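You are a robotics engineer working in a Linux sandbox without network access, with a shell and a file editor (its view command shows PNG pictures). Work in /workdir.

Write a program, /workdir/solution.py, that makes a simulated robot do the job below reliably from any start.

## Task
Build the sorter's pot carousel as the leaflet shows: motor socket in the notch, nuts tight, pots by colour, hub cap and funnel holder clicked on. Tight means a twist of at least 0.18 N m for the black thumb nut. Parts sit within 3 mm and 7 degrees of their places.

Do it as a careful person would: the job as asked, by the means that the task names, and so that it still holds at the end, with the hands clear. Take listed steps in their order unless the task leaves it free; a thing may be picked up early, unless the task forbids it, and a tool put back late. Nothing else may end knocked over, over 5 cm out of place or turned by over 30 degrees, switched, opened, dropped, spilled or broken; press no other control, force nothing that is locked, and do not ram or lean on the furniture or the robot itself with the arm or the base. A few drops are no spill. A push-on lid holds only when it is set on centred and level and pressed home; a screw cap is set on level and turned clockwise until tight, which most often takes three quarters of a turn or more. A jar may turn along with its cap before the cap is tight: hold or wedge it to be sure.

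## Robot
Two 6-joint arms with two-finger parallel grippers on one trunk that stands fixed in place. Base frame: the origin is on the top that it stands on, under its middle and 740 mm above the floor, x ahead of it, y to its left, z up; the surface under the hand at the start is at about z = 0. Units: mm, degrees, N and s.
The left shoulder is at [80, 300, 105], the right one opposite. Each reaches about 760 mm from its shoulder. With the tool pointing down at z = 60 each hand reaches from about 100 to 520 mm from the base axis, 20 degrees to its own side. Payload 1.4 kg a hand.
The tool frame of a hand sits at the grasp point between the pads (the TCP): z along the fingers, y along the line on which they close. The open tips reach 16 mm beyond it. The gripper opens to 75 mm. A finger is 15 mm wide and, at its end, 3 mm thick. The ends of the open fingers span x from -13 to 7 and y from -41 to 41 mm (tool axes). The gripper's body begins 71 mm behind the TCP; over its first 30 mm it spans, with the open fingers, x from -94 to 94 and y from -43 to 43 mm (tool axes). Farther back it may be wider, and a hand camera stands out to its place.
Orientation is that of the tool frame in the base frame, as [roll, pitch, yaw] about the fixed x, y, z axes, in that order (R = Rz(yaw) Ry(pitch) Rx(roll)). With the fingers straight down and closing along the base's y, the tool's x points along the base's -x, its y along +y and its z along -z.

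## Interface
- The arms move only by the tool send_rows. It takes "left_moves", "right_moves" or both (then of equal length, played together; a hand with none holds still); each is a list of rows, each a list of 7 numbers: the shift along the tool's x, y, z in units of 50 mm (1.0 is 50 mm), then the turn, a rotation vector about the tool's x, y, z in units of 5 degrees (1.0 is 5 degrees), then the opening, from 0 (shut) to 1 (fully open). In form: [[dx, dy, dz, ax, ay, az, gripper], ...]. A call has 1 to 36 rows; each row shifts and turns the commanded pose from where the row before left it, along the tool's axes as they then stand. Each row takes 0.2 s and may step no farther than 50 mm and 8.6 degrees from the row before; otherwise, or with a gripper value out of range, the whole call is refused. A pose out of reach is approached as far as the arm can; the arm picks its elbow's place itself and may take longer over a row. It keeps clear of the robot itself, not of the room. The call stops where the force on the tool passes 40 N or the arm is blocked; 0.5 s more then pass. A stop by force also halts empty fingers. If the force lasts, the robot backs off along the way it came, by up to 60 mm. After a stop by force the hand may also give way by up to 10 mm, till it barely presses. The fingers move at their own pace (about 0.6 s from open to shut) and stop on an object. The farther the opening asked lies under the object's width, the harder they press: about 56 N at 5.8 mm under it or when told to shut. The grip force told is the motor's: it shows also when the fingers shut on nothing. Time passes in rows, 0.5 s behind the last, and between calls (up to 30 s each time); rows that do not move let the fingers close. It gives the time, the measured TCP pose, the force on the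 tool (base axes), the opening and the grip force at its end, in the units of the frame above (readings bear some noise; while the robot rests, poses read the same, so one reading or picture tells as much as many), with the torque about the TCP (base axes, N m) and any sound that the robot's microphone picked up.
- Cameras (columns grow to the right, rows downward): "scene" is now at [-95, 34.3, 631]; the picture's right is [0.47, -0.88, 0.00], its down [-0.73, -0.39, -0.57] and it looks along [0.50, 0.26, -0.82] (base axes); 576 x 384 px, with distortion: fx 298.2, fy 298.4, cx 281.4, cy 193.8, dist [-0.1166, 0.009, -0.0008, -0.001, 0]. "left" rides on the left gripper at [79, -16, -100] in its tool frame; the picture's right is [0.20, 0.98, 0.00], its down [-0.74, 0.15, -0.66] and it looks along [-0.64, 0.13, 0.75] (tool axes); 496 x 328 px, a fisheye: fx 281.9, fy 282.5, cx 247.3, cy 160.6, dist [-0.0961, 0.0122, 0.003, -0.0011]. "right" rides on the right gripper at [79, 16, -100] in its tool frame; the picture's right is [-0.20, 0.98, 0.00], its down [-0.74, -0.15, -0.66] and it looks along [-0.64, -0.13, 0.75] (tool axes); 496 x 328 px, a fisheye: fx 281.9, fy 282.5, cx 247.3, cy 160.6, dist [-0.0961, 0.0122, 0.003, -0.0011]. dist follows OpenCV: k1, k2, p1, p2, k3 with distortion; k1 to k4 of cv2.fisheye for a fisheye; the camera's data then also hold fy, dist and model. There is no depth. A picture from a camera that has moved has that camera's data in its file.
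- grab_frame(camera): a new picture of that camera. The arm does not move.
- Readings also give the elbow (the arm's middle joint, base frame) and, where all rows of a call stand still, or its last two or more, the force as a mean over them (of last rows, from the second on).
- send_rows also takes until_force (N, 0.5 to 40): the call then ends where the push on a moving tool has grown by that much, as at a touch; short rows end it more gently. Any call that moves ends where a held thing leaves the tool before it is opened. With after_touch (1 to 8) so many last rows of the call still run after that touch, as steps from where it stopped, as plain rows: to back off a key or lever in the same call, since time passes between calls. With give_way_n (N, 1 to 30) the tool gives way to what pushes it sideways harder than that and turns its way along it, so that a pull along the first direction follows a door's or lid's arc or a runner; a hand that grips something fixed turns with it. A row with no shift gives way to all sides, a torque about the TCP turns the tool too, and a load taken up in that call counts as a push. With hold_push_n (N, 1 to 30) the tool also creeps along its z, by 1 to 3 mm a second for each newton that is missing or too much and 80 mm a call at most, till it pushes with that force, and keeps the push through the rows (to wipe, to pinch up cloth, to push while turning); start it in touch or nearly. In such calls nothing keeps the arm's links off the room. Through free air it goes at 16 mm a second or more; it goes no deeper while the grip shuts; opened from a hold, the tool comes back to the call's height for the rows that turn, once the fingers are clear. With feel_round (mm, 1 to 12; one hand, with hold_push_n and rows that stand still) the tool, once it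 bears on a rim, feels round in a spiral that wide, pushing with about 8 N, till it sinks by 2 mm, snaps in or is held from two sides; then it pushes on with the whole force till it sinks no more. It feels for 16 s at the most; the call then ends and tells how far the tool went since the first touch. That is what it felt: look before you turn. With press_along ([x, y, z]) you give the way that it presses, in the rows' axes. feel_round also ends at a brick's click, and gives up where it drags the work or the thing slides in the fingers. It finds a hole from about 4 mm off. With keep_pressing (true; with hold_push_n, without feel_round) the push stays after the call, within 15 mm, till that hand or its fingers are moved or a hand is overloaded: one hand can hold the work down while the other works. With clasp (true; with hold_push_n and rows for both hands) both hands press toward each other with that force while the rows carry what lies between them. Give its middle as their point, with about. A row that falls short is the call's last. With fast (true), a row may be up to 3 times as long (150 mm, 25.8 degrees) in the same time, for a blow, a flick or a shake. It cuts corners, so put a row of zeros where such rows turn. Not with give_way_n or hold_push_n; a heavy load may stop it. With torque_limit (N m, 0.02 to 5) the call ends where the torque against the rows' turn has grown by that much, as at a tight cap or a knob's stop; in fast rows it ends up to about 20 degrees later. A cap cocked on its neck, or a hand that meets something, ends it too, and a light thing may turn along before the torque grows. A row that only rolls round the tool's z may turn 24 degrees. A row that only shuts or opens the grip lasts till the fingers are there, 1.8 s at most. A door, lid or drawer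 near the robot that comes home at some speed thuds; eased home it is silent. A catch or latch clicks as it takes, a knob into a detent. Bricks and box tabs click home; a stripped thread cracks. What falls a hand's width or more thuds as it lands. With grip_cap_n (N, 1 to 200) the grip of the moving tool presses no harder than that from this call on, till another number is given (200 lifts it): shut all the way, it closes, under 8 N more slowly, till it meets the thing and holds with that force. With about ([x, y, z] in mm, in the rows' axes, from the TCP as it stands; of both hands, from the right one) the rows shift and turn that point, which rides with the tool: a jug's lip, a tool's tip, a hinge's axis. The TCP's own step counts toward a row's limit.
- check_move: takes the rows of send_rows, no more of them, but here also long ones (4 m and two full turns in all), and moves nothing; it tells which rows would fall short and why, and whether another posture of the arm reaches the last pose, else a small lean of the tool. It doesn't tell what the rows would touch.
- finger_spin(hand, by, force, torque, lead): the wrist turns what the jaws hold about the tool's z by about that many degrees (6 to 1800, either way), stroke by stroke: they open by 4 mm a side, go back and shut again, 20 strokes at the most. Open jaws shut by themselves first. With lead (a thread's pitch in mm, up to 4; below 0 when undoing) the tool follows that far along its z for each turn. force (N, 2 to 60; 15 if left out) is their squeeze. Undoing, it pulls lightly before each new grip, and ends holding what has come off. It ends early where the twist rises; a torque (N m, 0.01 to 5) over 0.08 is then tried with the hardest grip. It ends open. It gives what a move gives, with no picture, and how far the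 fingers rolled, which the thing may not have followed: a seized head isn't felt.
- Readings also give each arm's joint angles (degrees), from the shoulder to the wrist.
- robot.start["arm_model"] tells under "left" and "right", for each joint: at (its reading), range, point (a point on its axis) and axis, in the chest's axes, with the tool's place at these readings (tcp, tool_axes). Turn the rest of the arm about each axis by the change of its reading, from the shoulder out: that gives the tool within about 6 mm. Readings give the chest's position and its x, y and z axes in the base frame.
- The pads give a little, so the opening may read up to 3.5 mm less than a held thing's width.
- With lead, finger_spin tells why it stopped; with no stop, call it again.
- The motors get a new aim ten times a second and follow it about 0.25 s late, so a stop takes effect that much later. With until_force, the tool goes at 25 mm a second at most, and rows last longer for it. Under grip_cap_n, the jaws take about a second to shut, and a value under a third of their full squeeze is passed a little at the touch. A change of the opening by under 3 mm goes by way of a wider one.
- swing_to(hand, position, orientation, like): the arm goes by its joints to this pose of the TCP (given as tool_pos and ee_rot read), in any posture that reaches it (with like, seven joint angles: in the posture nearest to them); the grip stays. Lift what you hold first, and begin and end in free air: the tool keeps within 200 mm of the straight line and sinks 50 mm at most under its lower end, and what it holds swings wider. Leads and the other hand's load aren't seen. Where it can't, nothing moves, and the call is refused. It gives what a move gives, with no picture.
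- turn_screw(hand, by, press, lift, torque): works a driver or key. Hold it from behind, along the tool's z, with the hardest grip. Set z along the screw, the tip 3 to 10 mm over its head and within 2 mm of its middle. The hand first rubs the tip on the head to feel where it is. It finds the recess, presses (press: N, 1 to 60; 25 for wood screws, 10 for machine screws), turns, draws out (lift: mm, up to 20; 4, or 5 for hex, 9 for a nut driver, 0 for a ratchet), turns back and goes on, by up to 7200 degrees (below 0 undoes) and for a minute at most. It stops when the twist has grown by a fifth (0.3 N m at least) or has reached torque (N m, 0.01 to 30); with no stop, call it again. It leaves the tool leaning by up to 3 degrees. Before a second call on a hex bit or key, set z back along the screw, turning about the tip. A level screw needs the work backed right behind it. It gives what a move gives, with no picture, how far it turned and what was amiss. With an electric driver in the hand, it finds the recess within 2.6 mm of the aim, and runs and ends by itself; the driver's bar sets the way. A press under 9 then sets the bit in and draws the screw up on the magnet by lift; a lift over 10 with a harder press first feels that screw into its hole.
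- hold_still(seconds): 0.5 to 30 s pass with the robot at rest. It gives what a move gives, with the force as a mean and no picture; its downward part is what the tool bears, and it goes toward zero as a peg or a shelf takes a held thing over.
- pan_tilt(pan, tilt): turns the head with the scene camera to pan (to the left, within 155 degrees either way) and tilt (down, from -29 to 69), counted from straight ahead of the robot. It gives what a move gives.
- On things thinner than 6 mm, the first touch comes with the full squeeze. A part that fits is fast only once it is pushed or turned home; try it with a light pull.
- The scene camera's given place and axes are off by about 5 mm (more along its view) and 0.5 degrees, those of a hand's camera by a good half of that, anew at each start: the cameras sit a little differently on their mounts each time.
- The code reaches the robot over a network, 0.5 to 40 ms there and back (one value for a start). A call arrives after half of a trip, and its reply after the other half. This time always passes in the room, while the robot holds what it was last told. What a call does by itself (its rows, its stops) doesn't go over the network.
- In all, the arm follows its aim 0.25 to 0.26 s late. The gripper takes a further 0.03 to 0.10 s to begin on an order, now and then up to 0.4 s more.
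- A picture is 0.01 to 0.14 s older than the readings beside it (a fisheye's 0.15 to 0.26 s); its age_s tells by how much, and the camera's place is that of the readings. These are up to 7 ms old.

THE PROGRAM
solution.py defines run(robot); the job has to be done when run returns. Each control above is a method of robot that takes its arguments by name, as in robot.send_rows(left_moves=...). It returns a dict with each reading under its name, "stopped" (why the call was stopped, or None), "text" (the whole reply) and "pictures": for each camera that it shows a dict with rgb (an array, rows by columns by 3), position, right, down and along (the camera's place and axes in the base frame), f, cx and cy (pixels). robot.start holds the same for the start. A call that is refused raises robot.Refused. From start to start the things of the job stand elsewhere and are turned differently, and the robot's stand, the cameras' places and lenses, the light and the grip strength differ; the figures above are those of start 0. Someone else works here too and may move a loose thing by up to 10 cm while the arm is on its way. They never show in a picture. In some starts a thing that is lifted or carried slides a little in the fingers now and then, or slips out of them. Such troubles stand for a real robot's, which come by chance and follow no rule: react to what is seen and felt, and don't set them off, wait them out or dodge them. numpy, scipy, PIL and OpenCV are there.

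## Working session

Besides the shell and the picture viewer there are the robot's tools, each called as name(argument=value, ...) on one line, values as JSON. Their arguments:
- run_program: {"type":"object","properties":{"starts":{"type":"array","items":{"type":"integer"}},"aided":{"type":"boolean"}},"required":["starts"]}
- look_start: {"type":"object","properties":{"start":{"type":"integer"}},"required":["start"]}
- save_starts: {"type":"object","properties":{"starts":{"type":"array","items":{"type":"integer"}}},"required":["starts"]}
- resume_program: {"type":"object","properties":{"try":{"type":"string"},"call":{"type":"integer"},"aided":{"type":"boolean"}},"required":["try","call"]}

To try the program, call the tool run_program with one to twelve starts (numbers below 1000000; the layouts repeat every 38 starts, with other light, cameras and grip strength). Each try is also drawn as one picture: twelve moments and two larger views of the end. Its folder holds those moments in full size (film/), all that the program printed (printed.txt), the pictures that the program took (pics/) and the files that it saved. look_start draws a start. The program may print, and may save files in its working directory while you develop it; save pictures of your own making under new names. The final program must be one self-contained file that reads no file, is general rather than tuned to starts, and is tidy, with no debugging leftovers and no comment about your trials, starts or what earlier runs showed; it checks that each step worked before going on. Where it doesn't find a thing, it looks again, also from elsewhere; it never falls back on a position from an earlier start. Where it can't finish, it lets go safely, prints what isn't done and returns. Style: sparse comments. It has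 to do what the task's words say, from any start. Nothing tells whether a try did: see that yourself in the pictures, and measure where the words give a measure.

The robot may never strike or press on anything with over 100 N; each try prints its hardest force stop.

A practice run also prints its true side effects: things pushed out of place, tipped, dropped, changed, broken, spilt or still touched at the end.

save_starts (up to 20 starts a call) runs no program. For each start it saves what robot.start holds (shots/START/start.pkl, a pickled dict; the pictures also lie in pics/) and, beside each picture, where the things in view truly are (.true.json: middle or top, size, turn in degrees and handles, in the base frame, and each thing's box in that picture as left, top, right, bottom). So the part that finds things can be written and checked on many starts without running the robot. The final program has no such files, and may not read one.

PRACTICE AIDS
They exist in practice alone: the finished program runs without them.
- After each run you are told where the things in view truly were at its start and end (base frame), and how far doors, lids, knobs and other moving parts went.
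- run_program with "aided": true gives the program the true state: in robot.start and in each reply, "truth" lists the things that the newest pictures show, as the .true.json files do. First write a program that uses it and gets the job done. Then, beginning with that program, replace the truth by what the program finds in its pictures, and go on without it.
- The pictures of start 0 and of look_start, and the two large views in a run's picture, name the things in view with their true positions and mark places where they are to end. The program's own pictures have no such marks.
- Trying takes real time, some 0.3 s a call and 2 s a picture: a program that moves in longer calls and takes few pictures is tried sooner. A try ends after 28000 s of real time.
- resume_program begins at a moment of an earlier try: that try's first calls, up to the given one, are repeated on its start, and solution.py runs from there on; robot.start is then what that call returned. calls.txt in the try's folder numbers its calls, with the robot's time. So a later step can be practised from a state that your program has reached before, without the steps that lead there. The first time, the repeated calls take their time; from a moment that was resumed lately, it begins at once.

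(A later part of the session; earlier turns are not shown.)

```bash
cd /workdir && cat prog/50_plan.py prog/60_arm.py prog/70_body.py
```

```text
# ---------------------------------------------------------------- clearance and paths

def finger_balls():
    rows = np.array([(-72, 3, -85, 3, 27), (-38, 7, -54.5, 2.7, 18), (-11, 7, -30, 1, 7), (4, 7, -16, 0, 4.3), (16, 7, -7, 0, 3)])
    balls = []
    for z in (14.5, 10, 4, -3, -11, -20, -30, -42, -55, -67):
        front, back, inner, outer = (np.interp(z, rows[:, 0], rows[:, k]) for k in range(1, 5))
        r = (outer - inner) / 2
        balls += [(x, inner + r, z, r) for x in np.linspace(back + r, front - r, 3 if z > 12 else 4 if z > 0 else 5)]
    return np.array(balls + [(-80, 13, -62, 11)])


def solid_balls(solids):
    balls = []
    for *centre, hx, hy, hz, corner in solids:
        r = min(hx, hy, hz, 8)
        axes = [np.linspace(r - h, h - r, 1 + int(np.ceil(2 * (h - r) / 13))) for h in (hx, hy, hz)]
        P = np.stack(np.meshgrid(*axes), -1).reshape(-1, 3)
        if corner:
            P[:, :2] *= np.minimum(1, (hx - r) / (norm(P[:, :2], axis=1, keepdims=True) + 1e-9))
        balls.append(np.c_[P + centre, np.full(len(P), r)])
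    return np.vstack(balls)


FINGER_BALLS = finger_balls()
LINK_BALLS = {4: [(0, 0, 0, 46), (-35, 0, 0, 42), (30, 0, 0, 38)], 3: [(0, 0, 0, 48)],
              2: [(0, 0, 0, 52), (-45, 0, 45, 48), (-60, 0, 110, 38), (-60, 0, 175, 38)],
              1: [(0, 0, z, 42) for z in (70, 130, 195)]}
FIXED = [drum(42, 0, 800, -20, 0), drum(58, 0, 45, -20, 0), box(700, 800, -2000, 2000, 0, 900)]
FIXED += [s for y in (-300, 300) for s in (drum(47, 0, 150, 60, y), box(22, 98, y - 102, y + 102, 0, 8))]
UPPER_ARM = [0, 0, 132, 32, 40, 150, 20]
TYPICAL = np.array([0, 20, 95, 55, 90, 0.0])
PARKED = np.array([-40, -25, 85, 80, 90, 0.0])


def hand_balls(hand, opening):
    s, finger = SIDE[hand], FINGER_BALLS + (0, opening / 2, 0, 0)
    body = [(x, y, -83, 14) for x in (-80, -56, -32, -9) for y in (-31, 0, 31)]
    body += [(-44, 0, -122, 40), (-80, 0, -105, 20), (80, -16 * s, -108, 20), (45, -12 * s, -118, 9), (15, -8 * s, -122, 9)]
    return np.vstack([finger, finger * (1, -1, 1, 1), body])


def arm_balls(frames):
    balls = [(apply(frames[k], np.array(b, float)[:, :3]), np.array(b)[:, 3]) for k, b in LINK_BALLS.items()]
    return np.concatenate([b[0] for b in balls], -2), np.concatenate([b[1] for b in balls])


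def box_distance(Q, solids):
    """Signed distance of points, given from the solids' middles in their axes."""
    corner = solids[..., 6]
    x, y, z = (np.abs(Q[..., k]) - solids[..., 3 + k] for k in range(3))
    x, y = x + corner, y + corner
    flat = np.sqrt(np.maximum(x, 0) ** 2 + np.maximum(y, 0) ** 2) + np.minimum(np.maximum(x, y), 0) - corner
    return np.sqrt(np.maximum(flat, 0) ** 2 + np.maximum(z, 0) ** 2) + np.minimum(np.maximum(flat, z), 0)


class Room:
    """What one arm has to keep clear of, as things stand now or once the other arm is parked."""

    def __init__(self, world, hand, without=(), parked=False):
        self.world, self.hand, self.root = world, hand, world.root(hand)
        self.offset = world.true_joints(hand, TYPICAL) - TYPICAL
        things = [(np.eye(4), np.array(FIXED, float))]
        things += [(world.pose(p), p.kind.solids) for p in world.known() if p not in without and p.parent != hand]
        self.solids = np.vstack([s for _, s in things]).astype(np.float32)
        self.back = np.array([inv(T @ shift(*s[:3])) for T, solids in things for s in solids], np.float32)
        other = OTHER[hand]
        frames = world.root(other) @ np.array(chain(other, PARKED if parked and other in world.hands else world.true_joints(other)))
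        P, r = arm_balls(frames)
        grip = np.array([(-10, 0, -10, 45), (-35, 0, -70, 75), (70, 0, -108, 38)], float)
        self.other = np.vstack([np.c_[P, r], np.c_[apply(frames[6], grip[:, :3]), grip[:, 3]]])

    def joints(self, T):
        return ik(self.hand, inv(self.root) @ T) - self.offset

    def tool(self, q):
        return self.root @ fk(self.hand, q + self.offset)

    def distance(self, P, among=slice(None), within=60):
        """Distance of points P[group, point] to the nearest solid, where that lies within so many mm."""
        P, back, solids = P.astype(np.float32), self.back[among], self.solids[among]
        middle = P.mean(1)
        near = box_distance(np.einsum('mij,nj->nmi', back[:, :3, :3], middle) + back[:, :3, 3], solids)
        i, m = np.nonzero(near < norm(P - middle[:, None], axis=2).max(1)[:, None] + within)
        out = np.full(P.shape[:2], 200, np.float32)
        if len(i):
            d = box_distance(apply(back[m], P[i]), solids[m, None])
            starts = np.flatnonzero(np.diff(i, prepend=-1))
            out[i[starts]] = np.minimum.reduceat(d, starts)
        return out

    def clearance(self, q, opening, load=None, floor=0.0):
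        """The least gaps, at these joint angles, of the finger tips and of all else; load is balls in the tool's axes."""
        frames = [self.root @ T for T in chain(self.hand, np.atleast_2d(q) + self.offset)]
        balls = hand_balls(self.hand, opening)
        tips = balls[:, 2] > 0
        if load is not None:
            balls, tips = np.vstack([balls, load]), np.r_[tips, np.ones(len(load), bool)]
        P = apply(frames[6], balls[:, :3])
        own = box_distance(apply(inv(frames[1]), P) - UPPER_ARM[:3], np.array(UPPER_ARM)) - 8
        gap = np.minimum(np.minimum(self.distance(P), P[..., 2] - floor), own) - balls[:, 3]
        A, r = arm_balls(frames)
        arm = np.minimum(self.distance(A, slice(len(FIXED), None), 80), A[..., 2]) - r
        arm[:, :-3] = np.minimum(arm[:, :-3], self.distance(A[:, :-3], slice(len(FIXED)), 80) - r[:-3])
        A, r = np.concatenate([A, P[:, ::3]], 1), np.r_[r, balls[::3, 3] + 10]
        other = (norm(A[:, :, None] - self.other[:, :3], axis=3) - self.other[:, 3]).min(2) - r - 15
        return gap[:, tips].min(1), np.min([gap[:, ~tips].min(1), arm.min(1), other.min(1)], 0)

    def path(self, start, goal, opening, load, margin):
        """Joint waypoints that keep a margin, which shrinks near the two ends to what these have."""
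        ends = np.array([start, goal])
        tips, gaps = self.tool(ends)[:, :3, 3], np.min(self.clearance(ends, opening, load), 0) - 1.5
        rng = np.random.default_rng(0)

        def free(a, b):
            q = a + (b - a) * np.linspace(0, 1, 2 + int(np.abs((b - a) * (1, 1, 1, 0.6, 0.5, 0.4)).max() / 1.5))[:, None]
            if outreach(q).min() < min(70, outreach(ends).min() - 3) or q[:, 2].min() < min(36, ends[:, 2].min()) - 1:
                return False
            for part in (q[2::5], q):
                if len(part):
                    away = norm(self.tool(part)[:, None, :3, 3] - tips, axis=2)
                    need = np.minimum((gaps + margin / 100 * np.maximum(away - 330 / margin, 0)).min(1), margin)
                    floor = np.clip(0.4 * away.min(1, keepdims=True) - 20, 0, 2 * margin)
                    if np.any(np.min(self.clearance(part, opening, load, floor), 0) < need):
                        return False
            return True

        def lifted(q):
            if rng.random() < 0.5:
                back = shift(0, 0, rng.uniform(20, 110)) @ self.tool(q) @ shift(0, 0, -rng.uniform(0, 50))
                if slack(self.joints(back)) > 2:
                    return self.joints(back)
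            step = rng.uniform((-8, -35, -30, -25, -12, -20), (8, 3, 15, 25, 12, 20)) * rng.uniform(0.2, 1.5)
            return np.clip(q + step, LOW + 3, HIGH - 3)

        if gaps[1] < -4:
            return None
        if free(start, goal):
            return [goal]
        trees = [[[start]], [[goal]]]
        for k in range(500):
            mine, theirs = trees[k % 2], trees[1 - k % 2]
            branch = mine[rng.integers(len(mine)) if k > 40 and k % 5 else 0]
            q = lifted(branch[-1])
            if k > 60 and k % 3 == 0:
                q = q + (theirs[0][0] - q) * rng.uniform(0, 1, 6) * (1, 0, 0, 0, 1, 1)
            if free(branch[-1], q):
                mine.append(branch + [q])
                for twig in sorted(theirs, key=lambda t: norm(t[-1] - q))[:3]:
                    if free(q, twig[-1]):
                        way = (mine[-1] + twig[::-1])[::-1 if k % 2 else 1]
                        for i in range(len(way) - 2, 0, -1):
                            if free(way[i - 1], way[i + 1]):
                                del way[i]
                        return way[1:]
        return None


def strain(q, least=2.5):
    """A cost for postures near a joint's limit, a stretched elbow or a wrist over the shoulder."""
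    ease = np.minimum(q - LOW, HIGH - q)
    cost = (np.maximum(9 - ease, 0) ** 2).sum(-1) / 20 + np.maximum(48 - q[..., 2], 0) ** 2 / 90
    cost = cost + (np.maximum(np.abs(q[..., 4] - 90) - 20, 0) / 25) ** 2 + (q[..., 5] / 200) ** 2 + (q[..., 0] / 200) ** 2
    cost = cost + (np.maximum(100 - outreach(q), 0) / 30) ** 2
    return np.where((slack(q) > least) & (np.abs(q[..., 4] - 90) < 72) & (outreach(q) > 50) & (q[..., 2] > 28 + least), cost, np.inf)


def squeeze(tips, rest):
    """A cost for narrow gaps at the finger tips and elsewhere."""
    cost = np.maximum(4 - tips, 0) ** 2 / 12 + np.maximum(14 - rest, 0) ** 2 / 40
    return np.where((tips > 0.2) & (rest > 1.5), cost, np.inf)


# ---------------------------------------------------------------- grasps and their sequence

SEATS = {'motor': shift(0, 0, 21), 'plate': shift(0, 0, 61), 'first nut': shift(50, 0, 67), 'second nut': shift(-50, 0, 67),
         'turntable': shift(0, 0, 87), 'cap': shift(0, 0, 109),
         **{f'{c} pot': rz(a) @ shift(59, 0, 91) for c, a in COLOURS.items()},
         'holder': shift(112, 0, 171), 'funnel': shift(59, 0, 145.4)}
GATES = {'motor': [13.4], 'plate': [57, 26, 12.4], 'nut': [6.5], 'turntable': [20], 'cap': [9], 'pot': [8.7],
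         'holder': [15.3], 'funnel': [32]}
SPREAD, LIFT = 16, 22


class Grasps:
    """All grasps of a part; those that its symmetry makes alike share a family."""

    def __init__(self, part, grips=None):
        grips, period = grips or part.kind.grips, 360 // (part.kind.turns or 24)
        rows = [(grip, azimuth, lean) for grip in grips for azimuth in grip.azimuths for lean in grip.leans]
        self.grip, self.lean = [row[0] for row in rows], np.array([row[2] for row in rows], float)
        self.pose = np.array([grip.pose(azimuth, lean) for grip, azimuth, lean in rows])
        self.cost = np.minimum(np.abs(self.lean) / 24, 2) ** 2 + np.array([grip.cost for grip in self.grip])
        keys = [(grips.index(grip), azimuth % period, lean) for grip, azimuth, lean in rows]
        self.family = np.unique(keys, axis=0, return_inverse=True)[1].ravel()
        self.opening = np.array([min(grip.width + SPREAD, 75) for grip in self.grip])

    def costs(self, room, T, rise, check=True):
        """The cost of each grasp with the part at T, and at rise mm over it."""
        tool = T[..., None, :, :] @ self.pose
        q = [room.joints(P) for P in (tool, shift(0, 0, rise) @ tool, tool @ shift(0, 0, -22))]
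        cost = strain(q[0]) + 0.3 * strain(q[1]) + 0.1 * strain(q[2]) + self.cost
        cost = np.where(tool[..., 2, 2] < -0.2, cost, np.inf)
        for k in range(3 if check else 0):
            for opening in np.unique(self.opening):
                ok = np.isfinite(cost) & (self.opening == opening)
                if ok.any():
                    cost[ok] += squeeze(*room.clearance(q[k][ok], opening)) * (1 if k == 0 else 0.3)
        return cost

    def hidden(self, room, T):
        """Whether something stands between the camera and the part at T, as the hand closes in on it."""
        eyes = (T @ self.pose @ shift(0, 0, -10) @ camera_mount(room.hand))[:, None, :3, 3]
        points = apply(T, np.array([grip.point for grip in self.grip]))[:, None]
        return room.distance(points + (eyes - points) * np.linspace(0.2, 0.9, 14)[:, None], within=5).min(1) < 3

    def best(self, cost):
        """The least cost in each family."""
        order = np.argsort(self.family, kind='stable')
        return np.minimum.reduceat(cost[..., order], np.flatnonzero(np.diff(self.family[order], prepend=-1)), -1)


def staging(world, room, part):
    """Poses to put a part down in on its way, the poses that it then rests in, and what each costs."""
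    kind, ys = part.kind, [world.pose(p)[1, 3] for p in world.known() if 'tray' in p.name or p.name == 'base']
    walls = (room.solids[:, 5] != 2) | (room.solids[:, 3] < 100)
    grid = np.mgrid[110:471:10, min(ys) - 120:max(ys) + 120:10].reshape(2, -1).T
    gap = room.distance(np.c_[grid, np.full(len(grid), 8.0)][:, None], walls, 150)[:, 0]
    spots, poses = [], []
    for k in np.argsort(np.abs(grid[:, 1]) / 15 - np.minimum(gap, kind.shape.radius + 25)):
        if gap[k] > kind.shape.points[:, 1].max() + 8 and len(spots) < 22 and all(norm(grid[k] - s) > 50 for s in spots):
            spots.append(grid[k])
    for p in spots:
        for yaw in range(0, 360 // (kind.turns or 24), 15):
            T = resting(kind.shape, shift(*p, 0) @ rz(yaw) @ shift(*-kind.shape.middle), floor_at(world, p)[0])
            poses.append((T, T, 3.0 if part.name == 'funnel' else 0.0))
        if part.name == 'funnel' and tilt(world.pose(part)) > 30:
            for yaw in range(0, 360, 20):
                lying, tipped = (resting(kind.shape, shift(*p, 0) @ rz(yaw) @ ry(a) @ shift(0, 0, -23), floor_at(world, p)[0])
                                 for a in (73.3, 100))
                poses += [(lying, lying, 1.0), (tipped, lying, 4.0)]
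    if not poses:
        raise Trouble(f'there is no room to put the {part.name} down')
    put, get, extra = (np.array(column) for column in zip(*poses))
    balls = solid_balls(kind.solids)
    gap = (room.distance(apply(put, balls[:, :3]), walls) - balls[:, 3]).min(1)
    return put, get, np.where(gap > 5, extra + np.maximum(20 - gap, 0) / 8, np.inf)


def next_leg(world, part, goal, barred, toll):
    """The hand, the grasp and the pose to bring the part to next: the goal, or a stop that is worth the toll."""
    grasps, now, rise = Grasps(part), world.pose(part), GATES[sort_of(part)][0] + 6
    rooms = [Room(world, hand, [part], parked=True) for hand in world.hands]
    pick = np.array([grasps.costs(room, now, LIFT) + 4 * grasps.hidden(room, now) for room in rooms])
    for hand, tool in barred:
        alike = norm((now @ grasps.pose - tool)[:, :3, :3], axis=(1, 2)) < 0.4
        pick[world.hands.index(hand), alike] += 3
    first = grasps.best(pick)
    last = grasps.best(np.array([grasps.costs(room, goal, rise) for room in rooms]))
    total, stop = first + last, None
    if total.min() > toll:
        put, get, extra = staging(world, rooms[0], part)
        down, up = (np.stack([grasps.best(grasps.costs(room, T, 20, False)) for room in rooms], 1) for T in (put, get))
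        checked = set()
        while True:
            one = (up + last).min((1, 2)) + extra + toll
            onward = (down + one[:, None, None]).min(0)
< truncated lines 270-295 >
... np.array([0.3, 0.5, 0.6, 0.5, 0.35, 0.5])
ROCKING = (2.0, 2.0, -1.7, -1.7, 1.3, 1.3, -1.0, -1.0, 0.7, 0)


def take_readings(world, reply):
    for hand in SIDE:
        q = np.delete(reply[f'{hand}_joint angles'], 2)
        p = fk(hand, q)[:3, 3]
        J = jacobian(hand, q, p)[:3]
        finer = J.T @ np.linalg.solve(J @ J.T + 2 * np.eye(3), reply[f'{hand}_tool_pos'] - p)
        world.read(hand, q + finer, reply[f'{hand}_opening'])


class Arm:
    """Keeps track of the commanded joint angles (aim), and of how far they have to lead the read ones (sag)."""

    def __init__(self, robot, world, hand):
        self.robot, self.world, self.hand = robot, world, hand
        self.aim, self.bias, self.opening, self.adrift = self.q, np.zeros(6), 75.0, True
        self.reply = robot.start

    @property
    def q(self):
        return self.world.q[self.hand]

    def sag(self, q):
        part = self.world.held(self.hand)
        return self.bias - (gravity(self.hand, q, part.kind.mass if part else 0) - gravity(self.hand, q, 0)) / STIFFNESS

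    def note(self, reply):
        self.reply = reply
        for sound in re.findall('snap|click|pop', ' '.join(re.findall('heard.*', reply['text']))):
            self.world.sound = 'pop' if sound == 'pop' else 'snap'
        take_readings(self.world, reply)

    def send(self, aims, rest=0, openings=(), **options):
        """One row to each aim, or more where the step is long. Tells whether all rows ran."""
        rows, last, most = [], self.aim, 2.5 if options.get('fast') else 1
        for k, aim in enumerate(np.clip([*aims, *[aims[-1] if len(aims) else last] * rest], LOW + 0.3, HIGH - 0.3)):
            self.opening = openings[k] if k < len(openings) else self.opening
            step = untwist(inv(fk(self.hand, last)) @ fk(self.hand, aim))
            poses = fk(self.hand, np.linspace(last, aim, 2 + int(max(norm(step[:3]) / 46, norm(step[3:]) / 8) / most)))
            rows += [[*(untwist(D) / (50, 50, 50, 5, 5, 5)).tolist(), self.opening / 75] for D in inv(poses[:-1]) @ poses[1:]]
            last = aim
        for k in range(0, len(rows), 36):
            self.note(self.robot.send_rows(**{f'{self.hand}_moves': rows[k:k + 36]}, **options))
            through = not self.reply['stopped'] and 'short' not in self.reply['text']
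            if not through:
                last, self.adrift = self.q + self.sag(self.q), True
                break
        self.aim, part = last, self.world.held(self.hand)
        if part and self.world.opening[self.hand] < 12:
            self.world.attach(part, None)
            raise Lost(part)
        return through

    def glide(self, waypoints, pace=1.0):
        """Aims that take the joints through the waypoints, with a lead for sag and friction."""
        aims, last = [], self.q
        for q in waypoints:
            poses = fk(self.hand, np.linspace(last, q, 9))
            steps = np.array([untwist(D) for D in inv(poses[:-1]) @ poses[1:]])
            n = 1 + int(8 * max(norm(steps[:, :3], axis=1).max() / 30, norm(steps[:, 3:], axis=1).max() / 5.3) / pace)
            t, lead = np.linspace(0, 1, n + 1)[1:, None], 0.8 * FRICTION * np.clip((q - last) / 0.4, -1, 1)
            aims += [p + self.sag(p) + lead for p in last + (q - last) * (t - 0.07 * np.sin(2 * np.pi * t))]
            last = q
        return aims

    def miss(self, q):
        """The TCP's shift from where it is at these readings."""
        return fk(self.hand, self.q)[:3, 3] - fk(self.hand, q)[:3, 3]

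    def settle(self, way, pace=1.0, tolerance=1.5, tries=3):
        """Goes along the waypoints, then rocks the joints ever less so that friction leaves them at the last one."""
        aims, q = self.glide(way, pace), way[-1]
        for _ in range(tries):
            aims += [q + self.sag(q) + k * FRICTION * (1, 1, -1, 1, -1, 1) for k in ROCKING]
            if not self.send(aims, rest=1):
                return False
            aims, self.bias = [], self.bias + np.clip(q - self.q, -1, 1) * np.where(np.abs(q - self.q) > 0.3, 0.8, 0.4)
            if norm(self.miss(q) * (1, 1, 0.5)) < tolerance:
                break
        return True

    def pushing(self, q, point, force, torque=(0, 0, 0)):
        """The aim that makes a point of the tool bear on something with this force and torque at the readings q."""
        J = jacobian(self.hand, q, point)
        return q + self.sag(q) + (np.degrees(J[:3]).T @ force / 1000 + J[3:].T @ torque) / STIFFNESS

    def grip(self, opening):
        self.opening = opening
        return self.send([], rest=2)

    def swing(self, aim):
        """Sets the aim outright, which makes it known again."""
        T = fk(self.hand, aim)
        try:
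            self.note(self.robot.swing_to(hand=self.hand, position=T[:3, 3].tolist(), like=np.insert(aim, 2, 0).tolist(),
                                          orientation=Rotation.from_matrix(T[:3, :3]).as_euler('xyz', degrees=True).tolist()))
        except self.robot.Refused:
            return False
        self.adrift = bool(self.reply['stopped'])
        self.aim = self.q + self.sag(self.q) if self.adrift else aim
        return not self.adrift


# ---------------------------------------------------------------- looking about and getting about

SLID, MOVED = np.array([4, 1, 4, 3, 8, 3.0]), np.array([6, 6, 0.5, 0.3, 0.3, 8])
INWARD = np.array([48, 0, 70, 75, 90, 0.0])
LARGE = ['plate', 'white tray', 'grey tray', 'basket', 'leaflet']
SMALL = ['plate', 'turntable', 'base', 'holder', 'funnel', *(f'{colour} pot' for colour in COLOURS), 'cap', 'motor',
         'first nut', 'second nut']


class Body:
    def __init__(self, robot):
        self.robot, self.world = robot, World()
        take_readings(self.world, robot.start)
        self.arms = {hand: Arm(robot, self.world, hand) for hand in SIDE}
        self.finger_views, self.view, self.mistaken = dict.fromkeys(SIDE, 0), None, []

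    def picture(self, camera):
        return self.world.view(camera, self.robot.grab_frame(camera=camera)['pictures'][camera])

    def panorama(self, pans=(48, 12, -25)):
        views = []
        for pan in pans:
            take_readings(self.world, self.robot.pan_tilt(pan=pan, tilt=52))
            views.append(self.picture('scene'))
        return views

    def middle(self, part):
        return apply(self.world.pose(part), part.kind.shape.middle)

    def look(self, hand, *wanted):
        """Takes a picture and corrects the estimate by all that is near. Gives the scores of those parts."""
        world, held = self.world, self.world.held(hand)
        self.view = view = self.picture(hand)
        if held:
            world.loosen(held, 0.03 * SLID)
        elif self.finger_views[hand] < 4:
            self.finger_views[hand] += world.see_fingers(view)
        eye, base = world.pose(world.camera(view))[:3, 3], world.parts['base']
        away = {p: norm(self.middle(p) - eye) for p in world.known() if not p.kind.rough and p.parent != OTHER[hand]}
        near = sorted((p for p in away if away[p] < 330 or p in wanted), key=lambda p: away[p] / p.kind.shape.radius)
        strays = {p: (SLID, p) if p is held else (MOVED, p if p.parent is None else base) for p in wanted}
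        return {p: world.see(view, p, *strays.get(p, ())) for p in near}

    def sight(self, hand, part):
        """Looks at a part that stands free. Tells whether it is where it was; if it has moved, it is found anew."""
        world, score = self.world, self.look(hand, part)[part]
        if score > 0.72 and (part.sure or part.name not in ('motor', 'funnel')):
            return True
        before, middle = world.pose(part), self.middle(part)
        if not find(world, [self.view], part, middle):
            if score or self.covered(hand, part):
                return True
            raise Lost(part)
        step = inv(before) @ world.pose(part)
        turn = abs(wrap(heading(step), 360 / part.kind.turns)) if part.kind.turns else 0
        same = norm(self.middle(part) - middle) < 12 and max(turn, tilt(step)) < 12
        part.sure &= bool(same)
        return same

    def covered(self, hand, part):
        """Whether something stands between the hand's camera and a part."""
        line = np.linspace(self.middle(part), self.world.pose(self.world.cameras[hand])[:3, 3], 30)[4:]
        return Room(self.world, hand, [part]).distance(line[None]).min() < 3

    def load(self, hand):
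        part = self.world.held(hand)
        if part:
            balls = solid_balls(part.kind.solids)
            return np.c_[apply(self.world.between(hand, part)[0], balls[:, :3]), balls[:, 3]]

    def spread(self, hand):
        return max(self.arms[hand].opening, self.world.opening[hand])

    def travel(self, hand, q, settle=False):
        arm = self.arms[hand]
        if arm.adrift:
            arm.swing(arm.aim)
        room = Room(self.world, hand)
        near = norm(room.tool(q)[:3, 3] - room.tool(arm.q)[:3, 3]) < 70
        ways = (room.path(arm.q, q, self.spread(hand), self.load(hand), margin) for margin in (22, 14, 8)[int(near):])
        way = next(filter(None, ways), None)
        if way is None:
            raise Trouble(f'the {hand} arm has no clear way')
        if not (arm.settle(way, tries=1) if settle else arm.send(arm.glide(way), rest=2)):
            raise Trouble(f'the {hand} arm was stopped')

    def park(self, *hands):
        for hand in hands:
            if hand in self.world.hands and np.abs(self.arms[hand].q - PARKED).max() > 5:
                self.travel(hand, PARKED)

    def over(self, hand, tool, rise, back=0):
        """Readings about so far over a tool pose, and so far back from it, as far as the joints allow."""
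        room = Room(self.world, hand)
        poses = np.array([shift(0, 0, k * rise * up) @ tool @ shift(0, 0, -k * (back + rise * (1 - up)))
                          for k in np.linspace(1, 0, 6) for up in (0.5, 1, 0)])
        q = np.clip(room.joints(poses), LOW + 4, HIGH - 4)
        q = q[(q[:, 2] > 26) & (outreach(q) > 45)]
        if not len(q):
            raise Trouble('a pose is out of reach')
        gap = np.min(room.clearance(q, self.spread(hand), self.load(hand)), 0)
        return q[np.argmax(np.minimum(gap, 18) - 0.2 * np.arange(len(q)))]

    def reach(self, hand, tool, tolerance=1.0):
        """Goes straight to a tool pose nearby."""
        arm, now = self.arms[hand], self.world.pose(hand)
        step = untwist(inv(now) @ tool)
        way = [self.world.joints(hand, now @ twist(step * k)) for k in ([1] if norm(step[:3]) < 25 else [0.5, 1])]
        if not arm.settle(way, 0.4, tolerance):
            raise Trouble(f'the {hand} arm was stopped')

    def behold(self, point, appeal=lambda eye: 0.0, far=90):
        """Brings the camera of an empty hand to where it sees a point well; appeal rates its places. Gives the hand."""
        azimuth, lean, back = (a.ravel() for a in np.meshgrid(range(0, 360, 20), (-15, 0, 15, 30, 45, 60), far + np.r_[0, 40, 90]))
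        tool, options = shift(*point) @ rz(azimuth) @ ry(180 - lean) @ shift(0.47 * back - 32, 0, -back), []
        for hand in self.world.hands:
            room = Room(self.world, hand, parked=True)
            q = room.joints(tool)
            cost = strain(q) + np.abs(lean) / 40 + back / 50 - appeal((tool @ camera_mount(hand))[:, :3, 3])
            ok = np.flatnonzero(np.isfinite(cost) & (tool[:, 2, 3] > 70))
            if len(ok) and not self.world.held(hand):
                options += [(cost[k], hand, q[k]) for k in ok[np.min(room.clearance(q[ok], 75), 0) > 22]]
        if not options:
            raise Trouble('no hand can look there')
        _, hand, q = min(options, key=lambda option: option[0])
        self.park(OTHER[hand])
        self.arms[hand].opening = 75.0
        self.travel(hand, q)
        return hand

    def survey(self):
        """Finds the things with the scene camera, from postures that leave different places hidden."""
        world, views = self.world, self.panorama()
        survey(world, views, ['basket', 'leaflet', 'base'])
        self.park(*SIDE)
        views += self.panorama((-25, 12, 48))
        if world.parts['base'].T is not None and 'left' in world.hands:
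            self.travel('left', INWARD)
            views += self.panorama((48,))
            self.park('left')
        for part in world.known():
            part.T = None
        survey(world, views, LARGE + SMALL)

    def outlooks(self, near):
        """Ever more views in which a missing part may show."""
        self.park(*SIDE)
        yield self.panorama()
        for hand in self.world.hands:
            self.travel(hand, INWARD)
            yield self.panorama((12 + 28 * SIDE[hand],))
            self.park(hand)
        spots = np.mgrid[90:541:150, -450:601:150, 0:1].reshape(3, -1).T
        for spot in [near, *spots[np.argsort(norm(spots - near, axis=1))]]:
            try:
                hand = self.behold(spot, far=190)
            except Trouble:
                continue
            self.look(hand)
            yield [self.view]

    def locate(self, part):
        """Looks for a part near where it was, then everywhere."""
        world = self.world
        near = np.array([260, 300, 0.0]) if part.T is None else self.middle(part) * (1, 1, 0)
        wrong = [(p, 30) for p, name in self.mistaken if name == part.name]
        if part.T is not None and len(world.family(part)) == 1:
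            self.mistaken.append((near, part.name))
        for views in self.outlooks(near):
            barred = wrong if views[0].camera == 'scene' else ()
            if find(world, views, part, near, barred) or find(world, views, part, None, barred):
                part.sure = False
                return
        part.T = None
        raise Trouble(f'the {part.name} is nowhere to be seen')

    def inspect(self, part):
        """Makes out from close by how a part lies, and on which side the motor has its socket."""
        world, votes, tried = self.world, np.zeros(4), np.zeros(4)
        for _ in range(7):
            middle, sides = self.middle(part), -(world.pose(part) @ rz(np.arange(4) * 90))[:, :3, 1]

            def shown(eye):
                return ramp(unit(eye - middle + (0, 0, 28)) @ sides.T, 0.2, 0.55) * (part.name == 'motor')

            hand = self.behold(middle - (0, 0, 15), lambda eye: 4 * shown(eye) @ ((votes > -2.5) * 0.5 ** tried))
            if not self.sight(hand, part):
                votes, tried = np.zeros(4), np.zeros(4)
            if part.name == 'motor':
                votes += label_votes(world, self.view, part)
                tried += shown(world.pose(world.cameras[hand])[:3, 3])
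                self.trace('votes', votes, tried)
                if np.diff(np.sort(votes))[-1] < 2.5:
                    continue
                world.attach(part, None, 90 * np.argmax(votes))
            part.sure = True
            return
        raise Trouble('the side of the motor with the socket does not show')
```

```bash
cd /workdir && cat dev/hooks.py dev/full.py; cat tools/sum; cat tools/rp.py; cat go
```

```text
import traceback, builtins
_log = open('log.txt', 'w')
def print(*a, **k):
    k.pop('flush', 0); builtins.print(*a, **k, file=_log, flush=True)
LIMIT = 2100
class Spy:
    def __init__(s, robot): s.r, s.n, s.start, s.Refused, s.truth, s.last, s.raw, s.t = robot, 0, robot.start, robot.Refused, {}, None, None, 0
    def __getattr__(s, name):
        f = getattr(s.r, name)
        def call(**kw):
            s.n += 1; r = f(**kw); s.last = r; s.t = r.get('time', s.t)
            if s.t > LIMIT: raise TimeoutError('dev time guard')
            extra = [l for l in r['text'].split('\n') if not l.startswith(('left_', 'right_', 'time', 'chest', 'head pan', 'left joints allow', 'right joints allow')) and l.strip()]
            extra = [l for l in extra if not l.startswith('stops so far')]
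            if extra and name not in ('grab_frame', 'check_move'): print('   TEXT', s.n, name, ' | '.join(extra)[:200])
            if name == 'grab_frame': s.truth = true_poses(r.get('truth')); s.raw = r.get('truth')
            return r
        return call
def dump(job):
    w = job.world; nm = lambda p: p if p is None or isinstance(p, str) else ('@' + p.name)
    nodes = lambda d: {k: (n.T, nm(n.parent), n.sure) for k, n in d.items()}
    return dict(x=w.x.copy(), P=w.P.copy(), q=dict(w.q), opening=dict(w.opening), parts=nodes(w.parts), cameras=nodes(w.cameras), feet=nodes(w.feet), hands=list(w.hands),
                arms={h: (a.aim, a.bias, a.opening, a.adrift) for h, a in job.arms.items()}, fv=job.finger_views, n=job.robot.n, done=list(job.done), cam=job.view and job.view.camera)
def undump(w, d, job=None):
    w.x, w.P, w.q, w.opening, w.hands = d['x'].copy(), d['P'].copy(), dict(d['q']), dict(d['opening']), d.get('hands', list(SIDE))
    for g in ('parts', 'cameras', 'feet'):
        for k, (T, p, sure) in d[g].items():
            n = getattr(w, g)[k]; n.T, n.sure = T, sure; n.parent = w.parts[p[1:]] if p and p[0] == '@' else p
    if job:
        for h, v in d['arms'].items(): a = job.arms[h]; a.aim, a.bias, a.opening, a.adrift = v
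        job.finger_views = d['fv']; job.robot.n = d['n']; job.done = d['done']
    return w
def checkpoint(job, tag):
    pickle.dump(dump(job), open(f'ck{job.robot.n}.pkl', 'wb')); print(f'CK {job.robot.n} {tag}  t={job.robot.t:.0f} cpu={time.process_time():.0f} real={time.time() - T0:.0f}')
def _trace(job, *a): print(f'[{job.robot.n}]', *[np.round(x, 2) if isinstance(x, (float, tuple)) else x for x in a], flush=True)
Body.trace, Body.mark, T0 = _trace, checkpoint, time.time()
_look, _find = Body.look, find
LAST = {}
def picture(job, camera):
    data = job.robot.grab_frame(camera=camera)['pictures'][camera]
    pickle.dump(dict(state={**dump(job), 'P': job.world.P.astype(np.float64)}, camera=camera, data=data, truth=job.robot.raw), open(f'v{job.robot.n}.pkl', 'wb'))
    LAST['job'] = job
    return job.world.view(camera, data)
def look(job, hand, *wanted, **k):
    seen = _look(job, hand, *wanted, **k); w = job.world
    print(f'  look {job.robot.n} {hand[0]}', ', '.join(f'{p.name.replace(" ", "")[:6].upper() if p in wanted else p.name.replace(" ", "")[:6]} {s:.2f}' for p, s in seen.items() if s or p in wanted))
    cv2.imwrite(f'o{job.robot.n:03d}.jpg', overlay(w, job.view, 2, str(job.robot.n), [p for p in w.known() if seen.get(p) or p in wanted]))
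    return seen
def find(world, views, part, *a, **k):
    r = _find(world, views, part, *a, **k)
    print('  find', part.name, views[0].camera, r and f'{apply(world.pose(part), part.kind.shape.middle).round()} yaw {heading(world.pose(part)):.0f} tilt {tilt(world.pose(part)):.0f}')
    return r
Body.picture, Body.look = picture, look
_settle = Arm.settle
def settle(arm, way, *a, **k):
    r = _settle(arm, way, *a, **k); m = arm.miss(way[-1])
    if norm(m) > 2: print('  settle miss', m.round(1), (arm.q - way[-1]).round(1))
    return r
Arm.settle = settle
def resume(robot, run, start, n):
    import glob
    f = f'/workdir/runs/{run:03d}_start{start}'
    job = Job(Spy(robot)); d = pickle.load(open((glob.glob(f'{f}/ck{n}.pkl') + glob.glob(f'{f}/v{n}.pkl'))[0], 'rb'))
    undump(job.world, d.get('state', d), job); job.view = type('V', (), dict(camera=d.get('state', d)['cam']))(); return job
_run = run
def run(robot):
    try: _run(Spy(robot))
    except Exception: print(traceback.format_exc())
#!/bin/bash
# tools/sum RUN : one block per start
for d in /workdir/runs/$(printf %03d $1)_*; do echo "== ${d##*/}"; python3 - $d <<'P'
import sys,re
out=[];last=None
for l in open(sys.argv[1]+'/log.txt'):
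    l=l.rstrip()
    if l.startswith('CK'): m=re.match(r'CK (\d+) (.*?)  t=(\d+) cpu=(\d+) real=(\d+)',l); out.append(f'{m[2].replace(" ","")[:4]}@{m[1]}/{m[3]}s'+(f' cpu{m[4]} real{m[5]}' if m[2]=='end' else ''))
    elif 'TROUBLE' in l or l.startswith(('Stopped','Not done','The ','Traceback')) or 'Error' in l: out.append('\n   '+l[:130]+'\n  ')
    elif ' leg ' in l and (l.endswith('True') or 'right' in l): out.append('('+l.split()[-2][0].upper()+'+'*l.endswith('True')+')')
    elif 'TEXT' in l and ('left the tool' in l or 'thud' in l or 'passed its limit' in l or 'short' in l or 'crack' in l): out.append('\n   '+l.strip()[:140]+'\n  ')
print('  ',' '.join(out).replace('\n   \n','\n').replace('\n  \n','\n'))
P
done
_s=open('/workdir/tools/replay.py').read(); exec(_s.split("if __name__")[0]); exec('def ck'+_s.split("def ck")[1])
#!/bin/bash
# ./go RUN CALL [NAME] : dev build that resumes
cd /workdir; ./mk hooks ${3:-e4}; echo "RUN, CALL = $1, $2" >> solution.py
```

```bash
cd /workdir && ./mk hooks full && python3 tools/names.py; df -h /workdir | tail -1; du -sh runs
```

```text
2282 solution.py
unused globals: ['all_truth', 'finger_shape', 'os', 'pot_kind', 'qfine', 'resume', 'rx', 'sheet', 'sys']
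unused methods: []
stored, never read: ['last', 'truth']
unknown attrs: ['MORE', 'SIZE', 'min']
/dev/vda        252G  4.8G   77G   6% /
3.1G	runs
```

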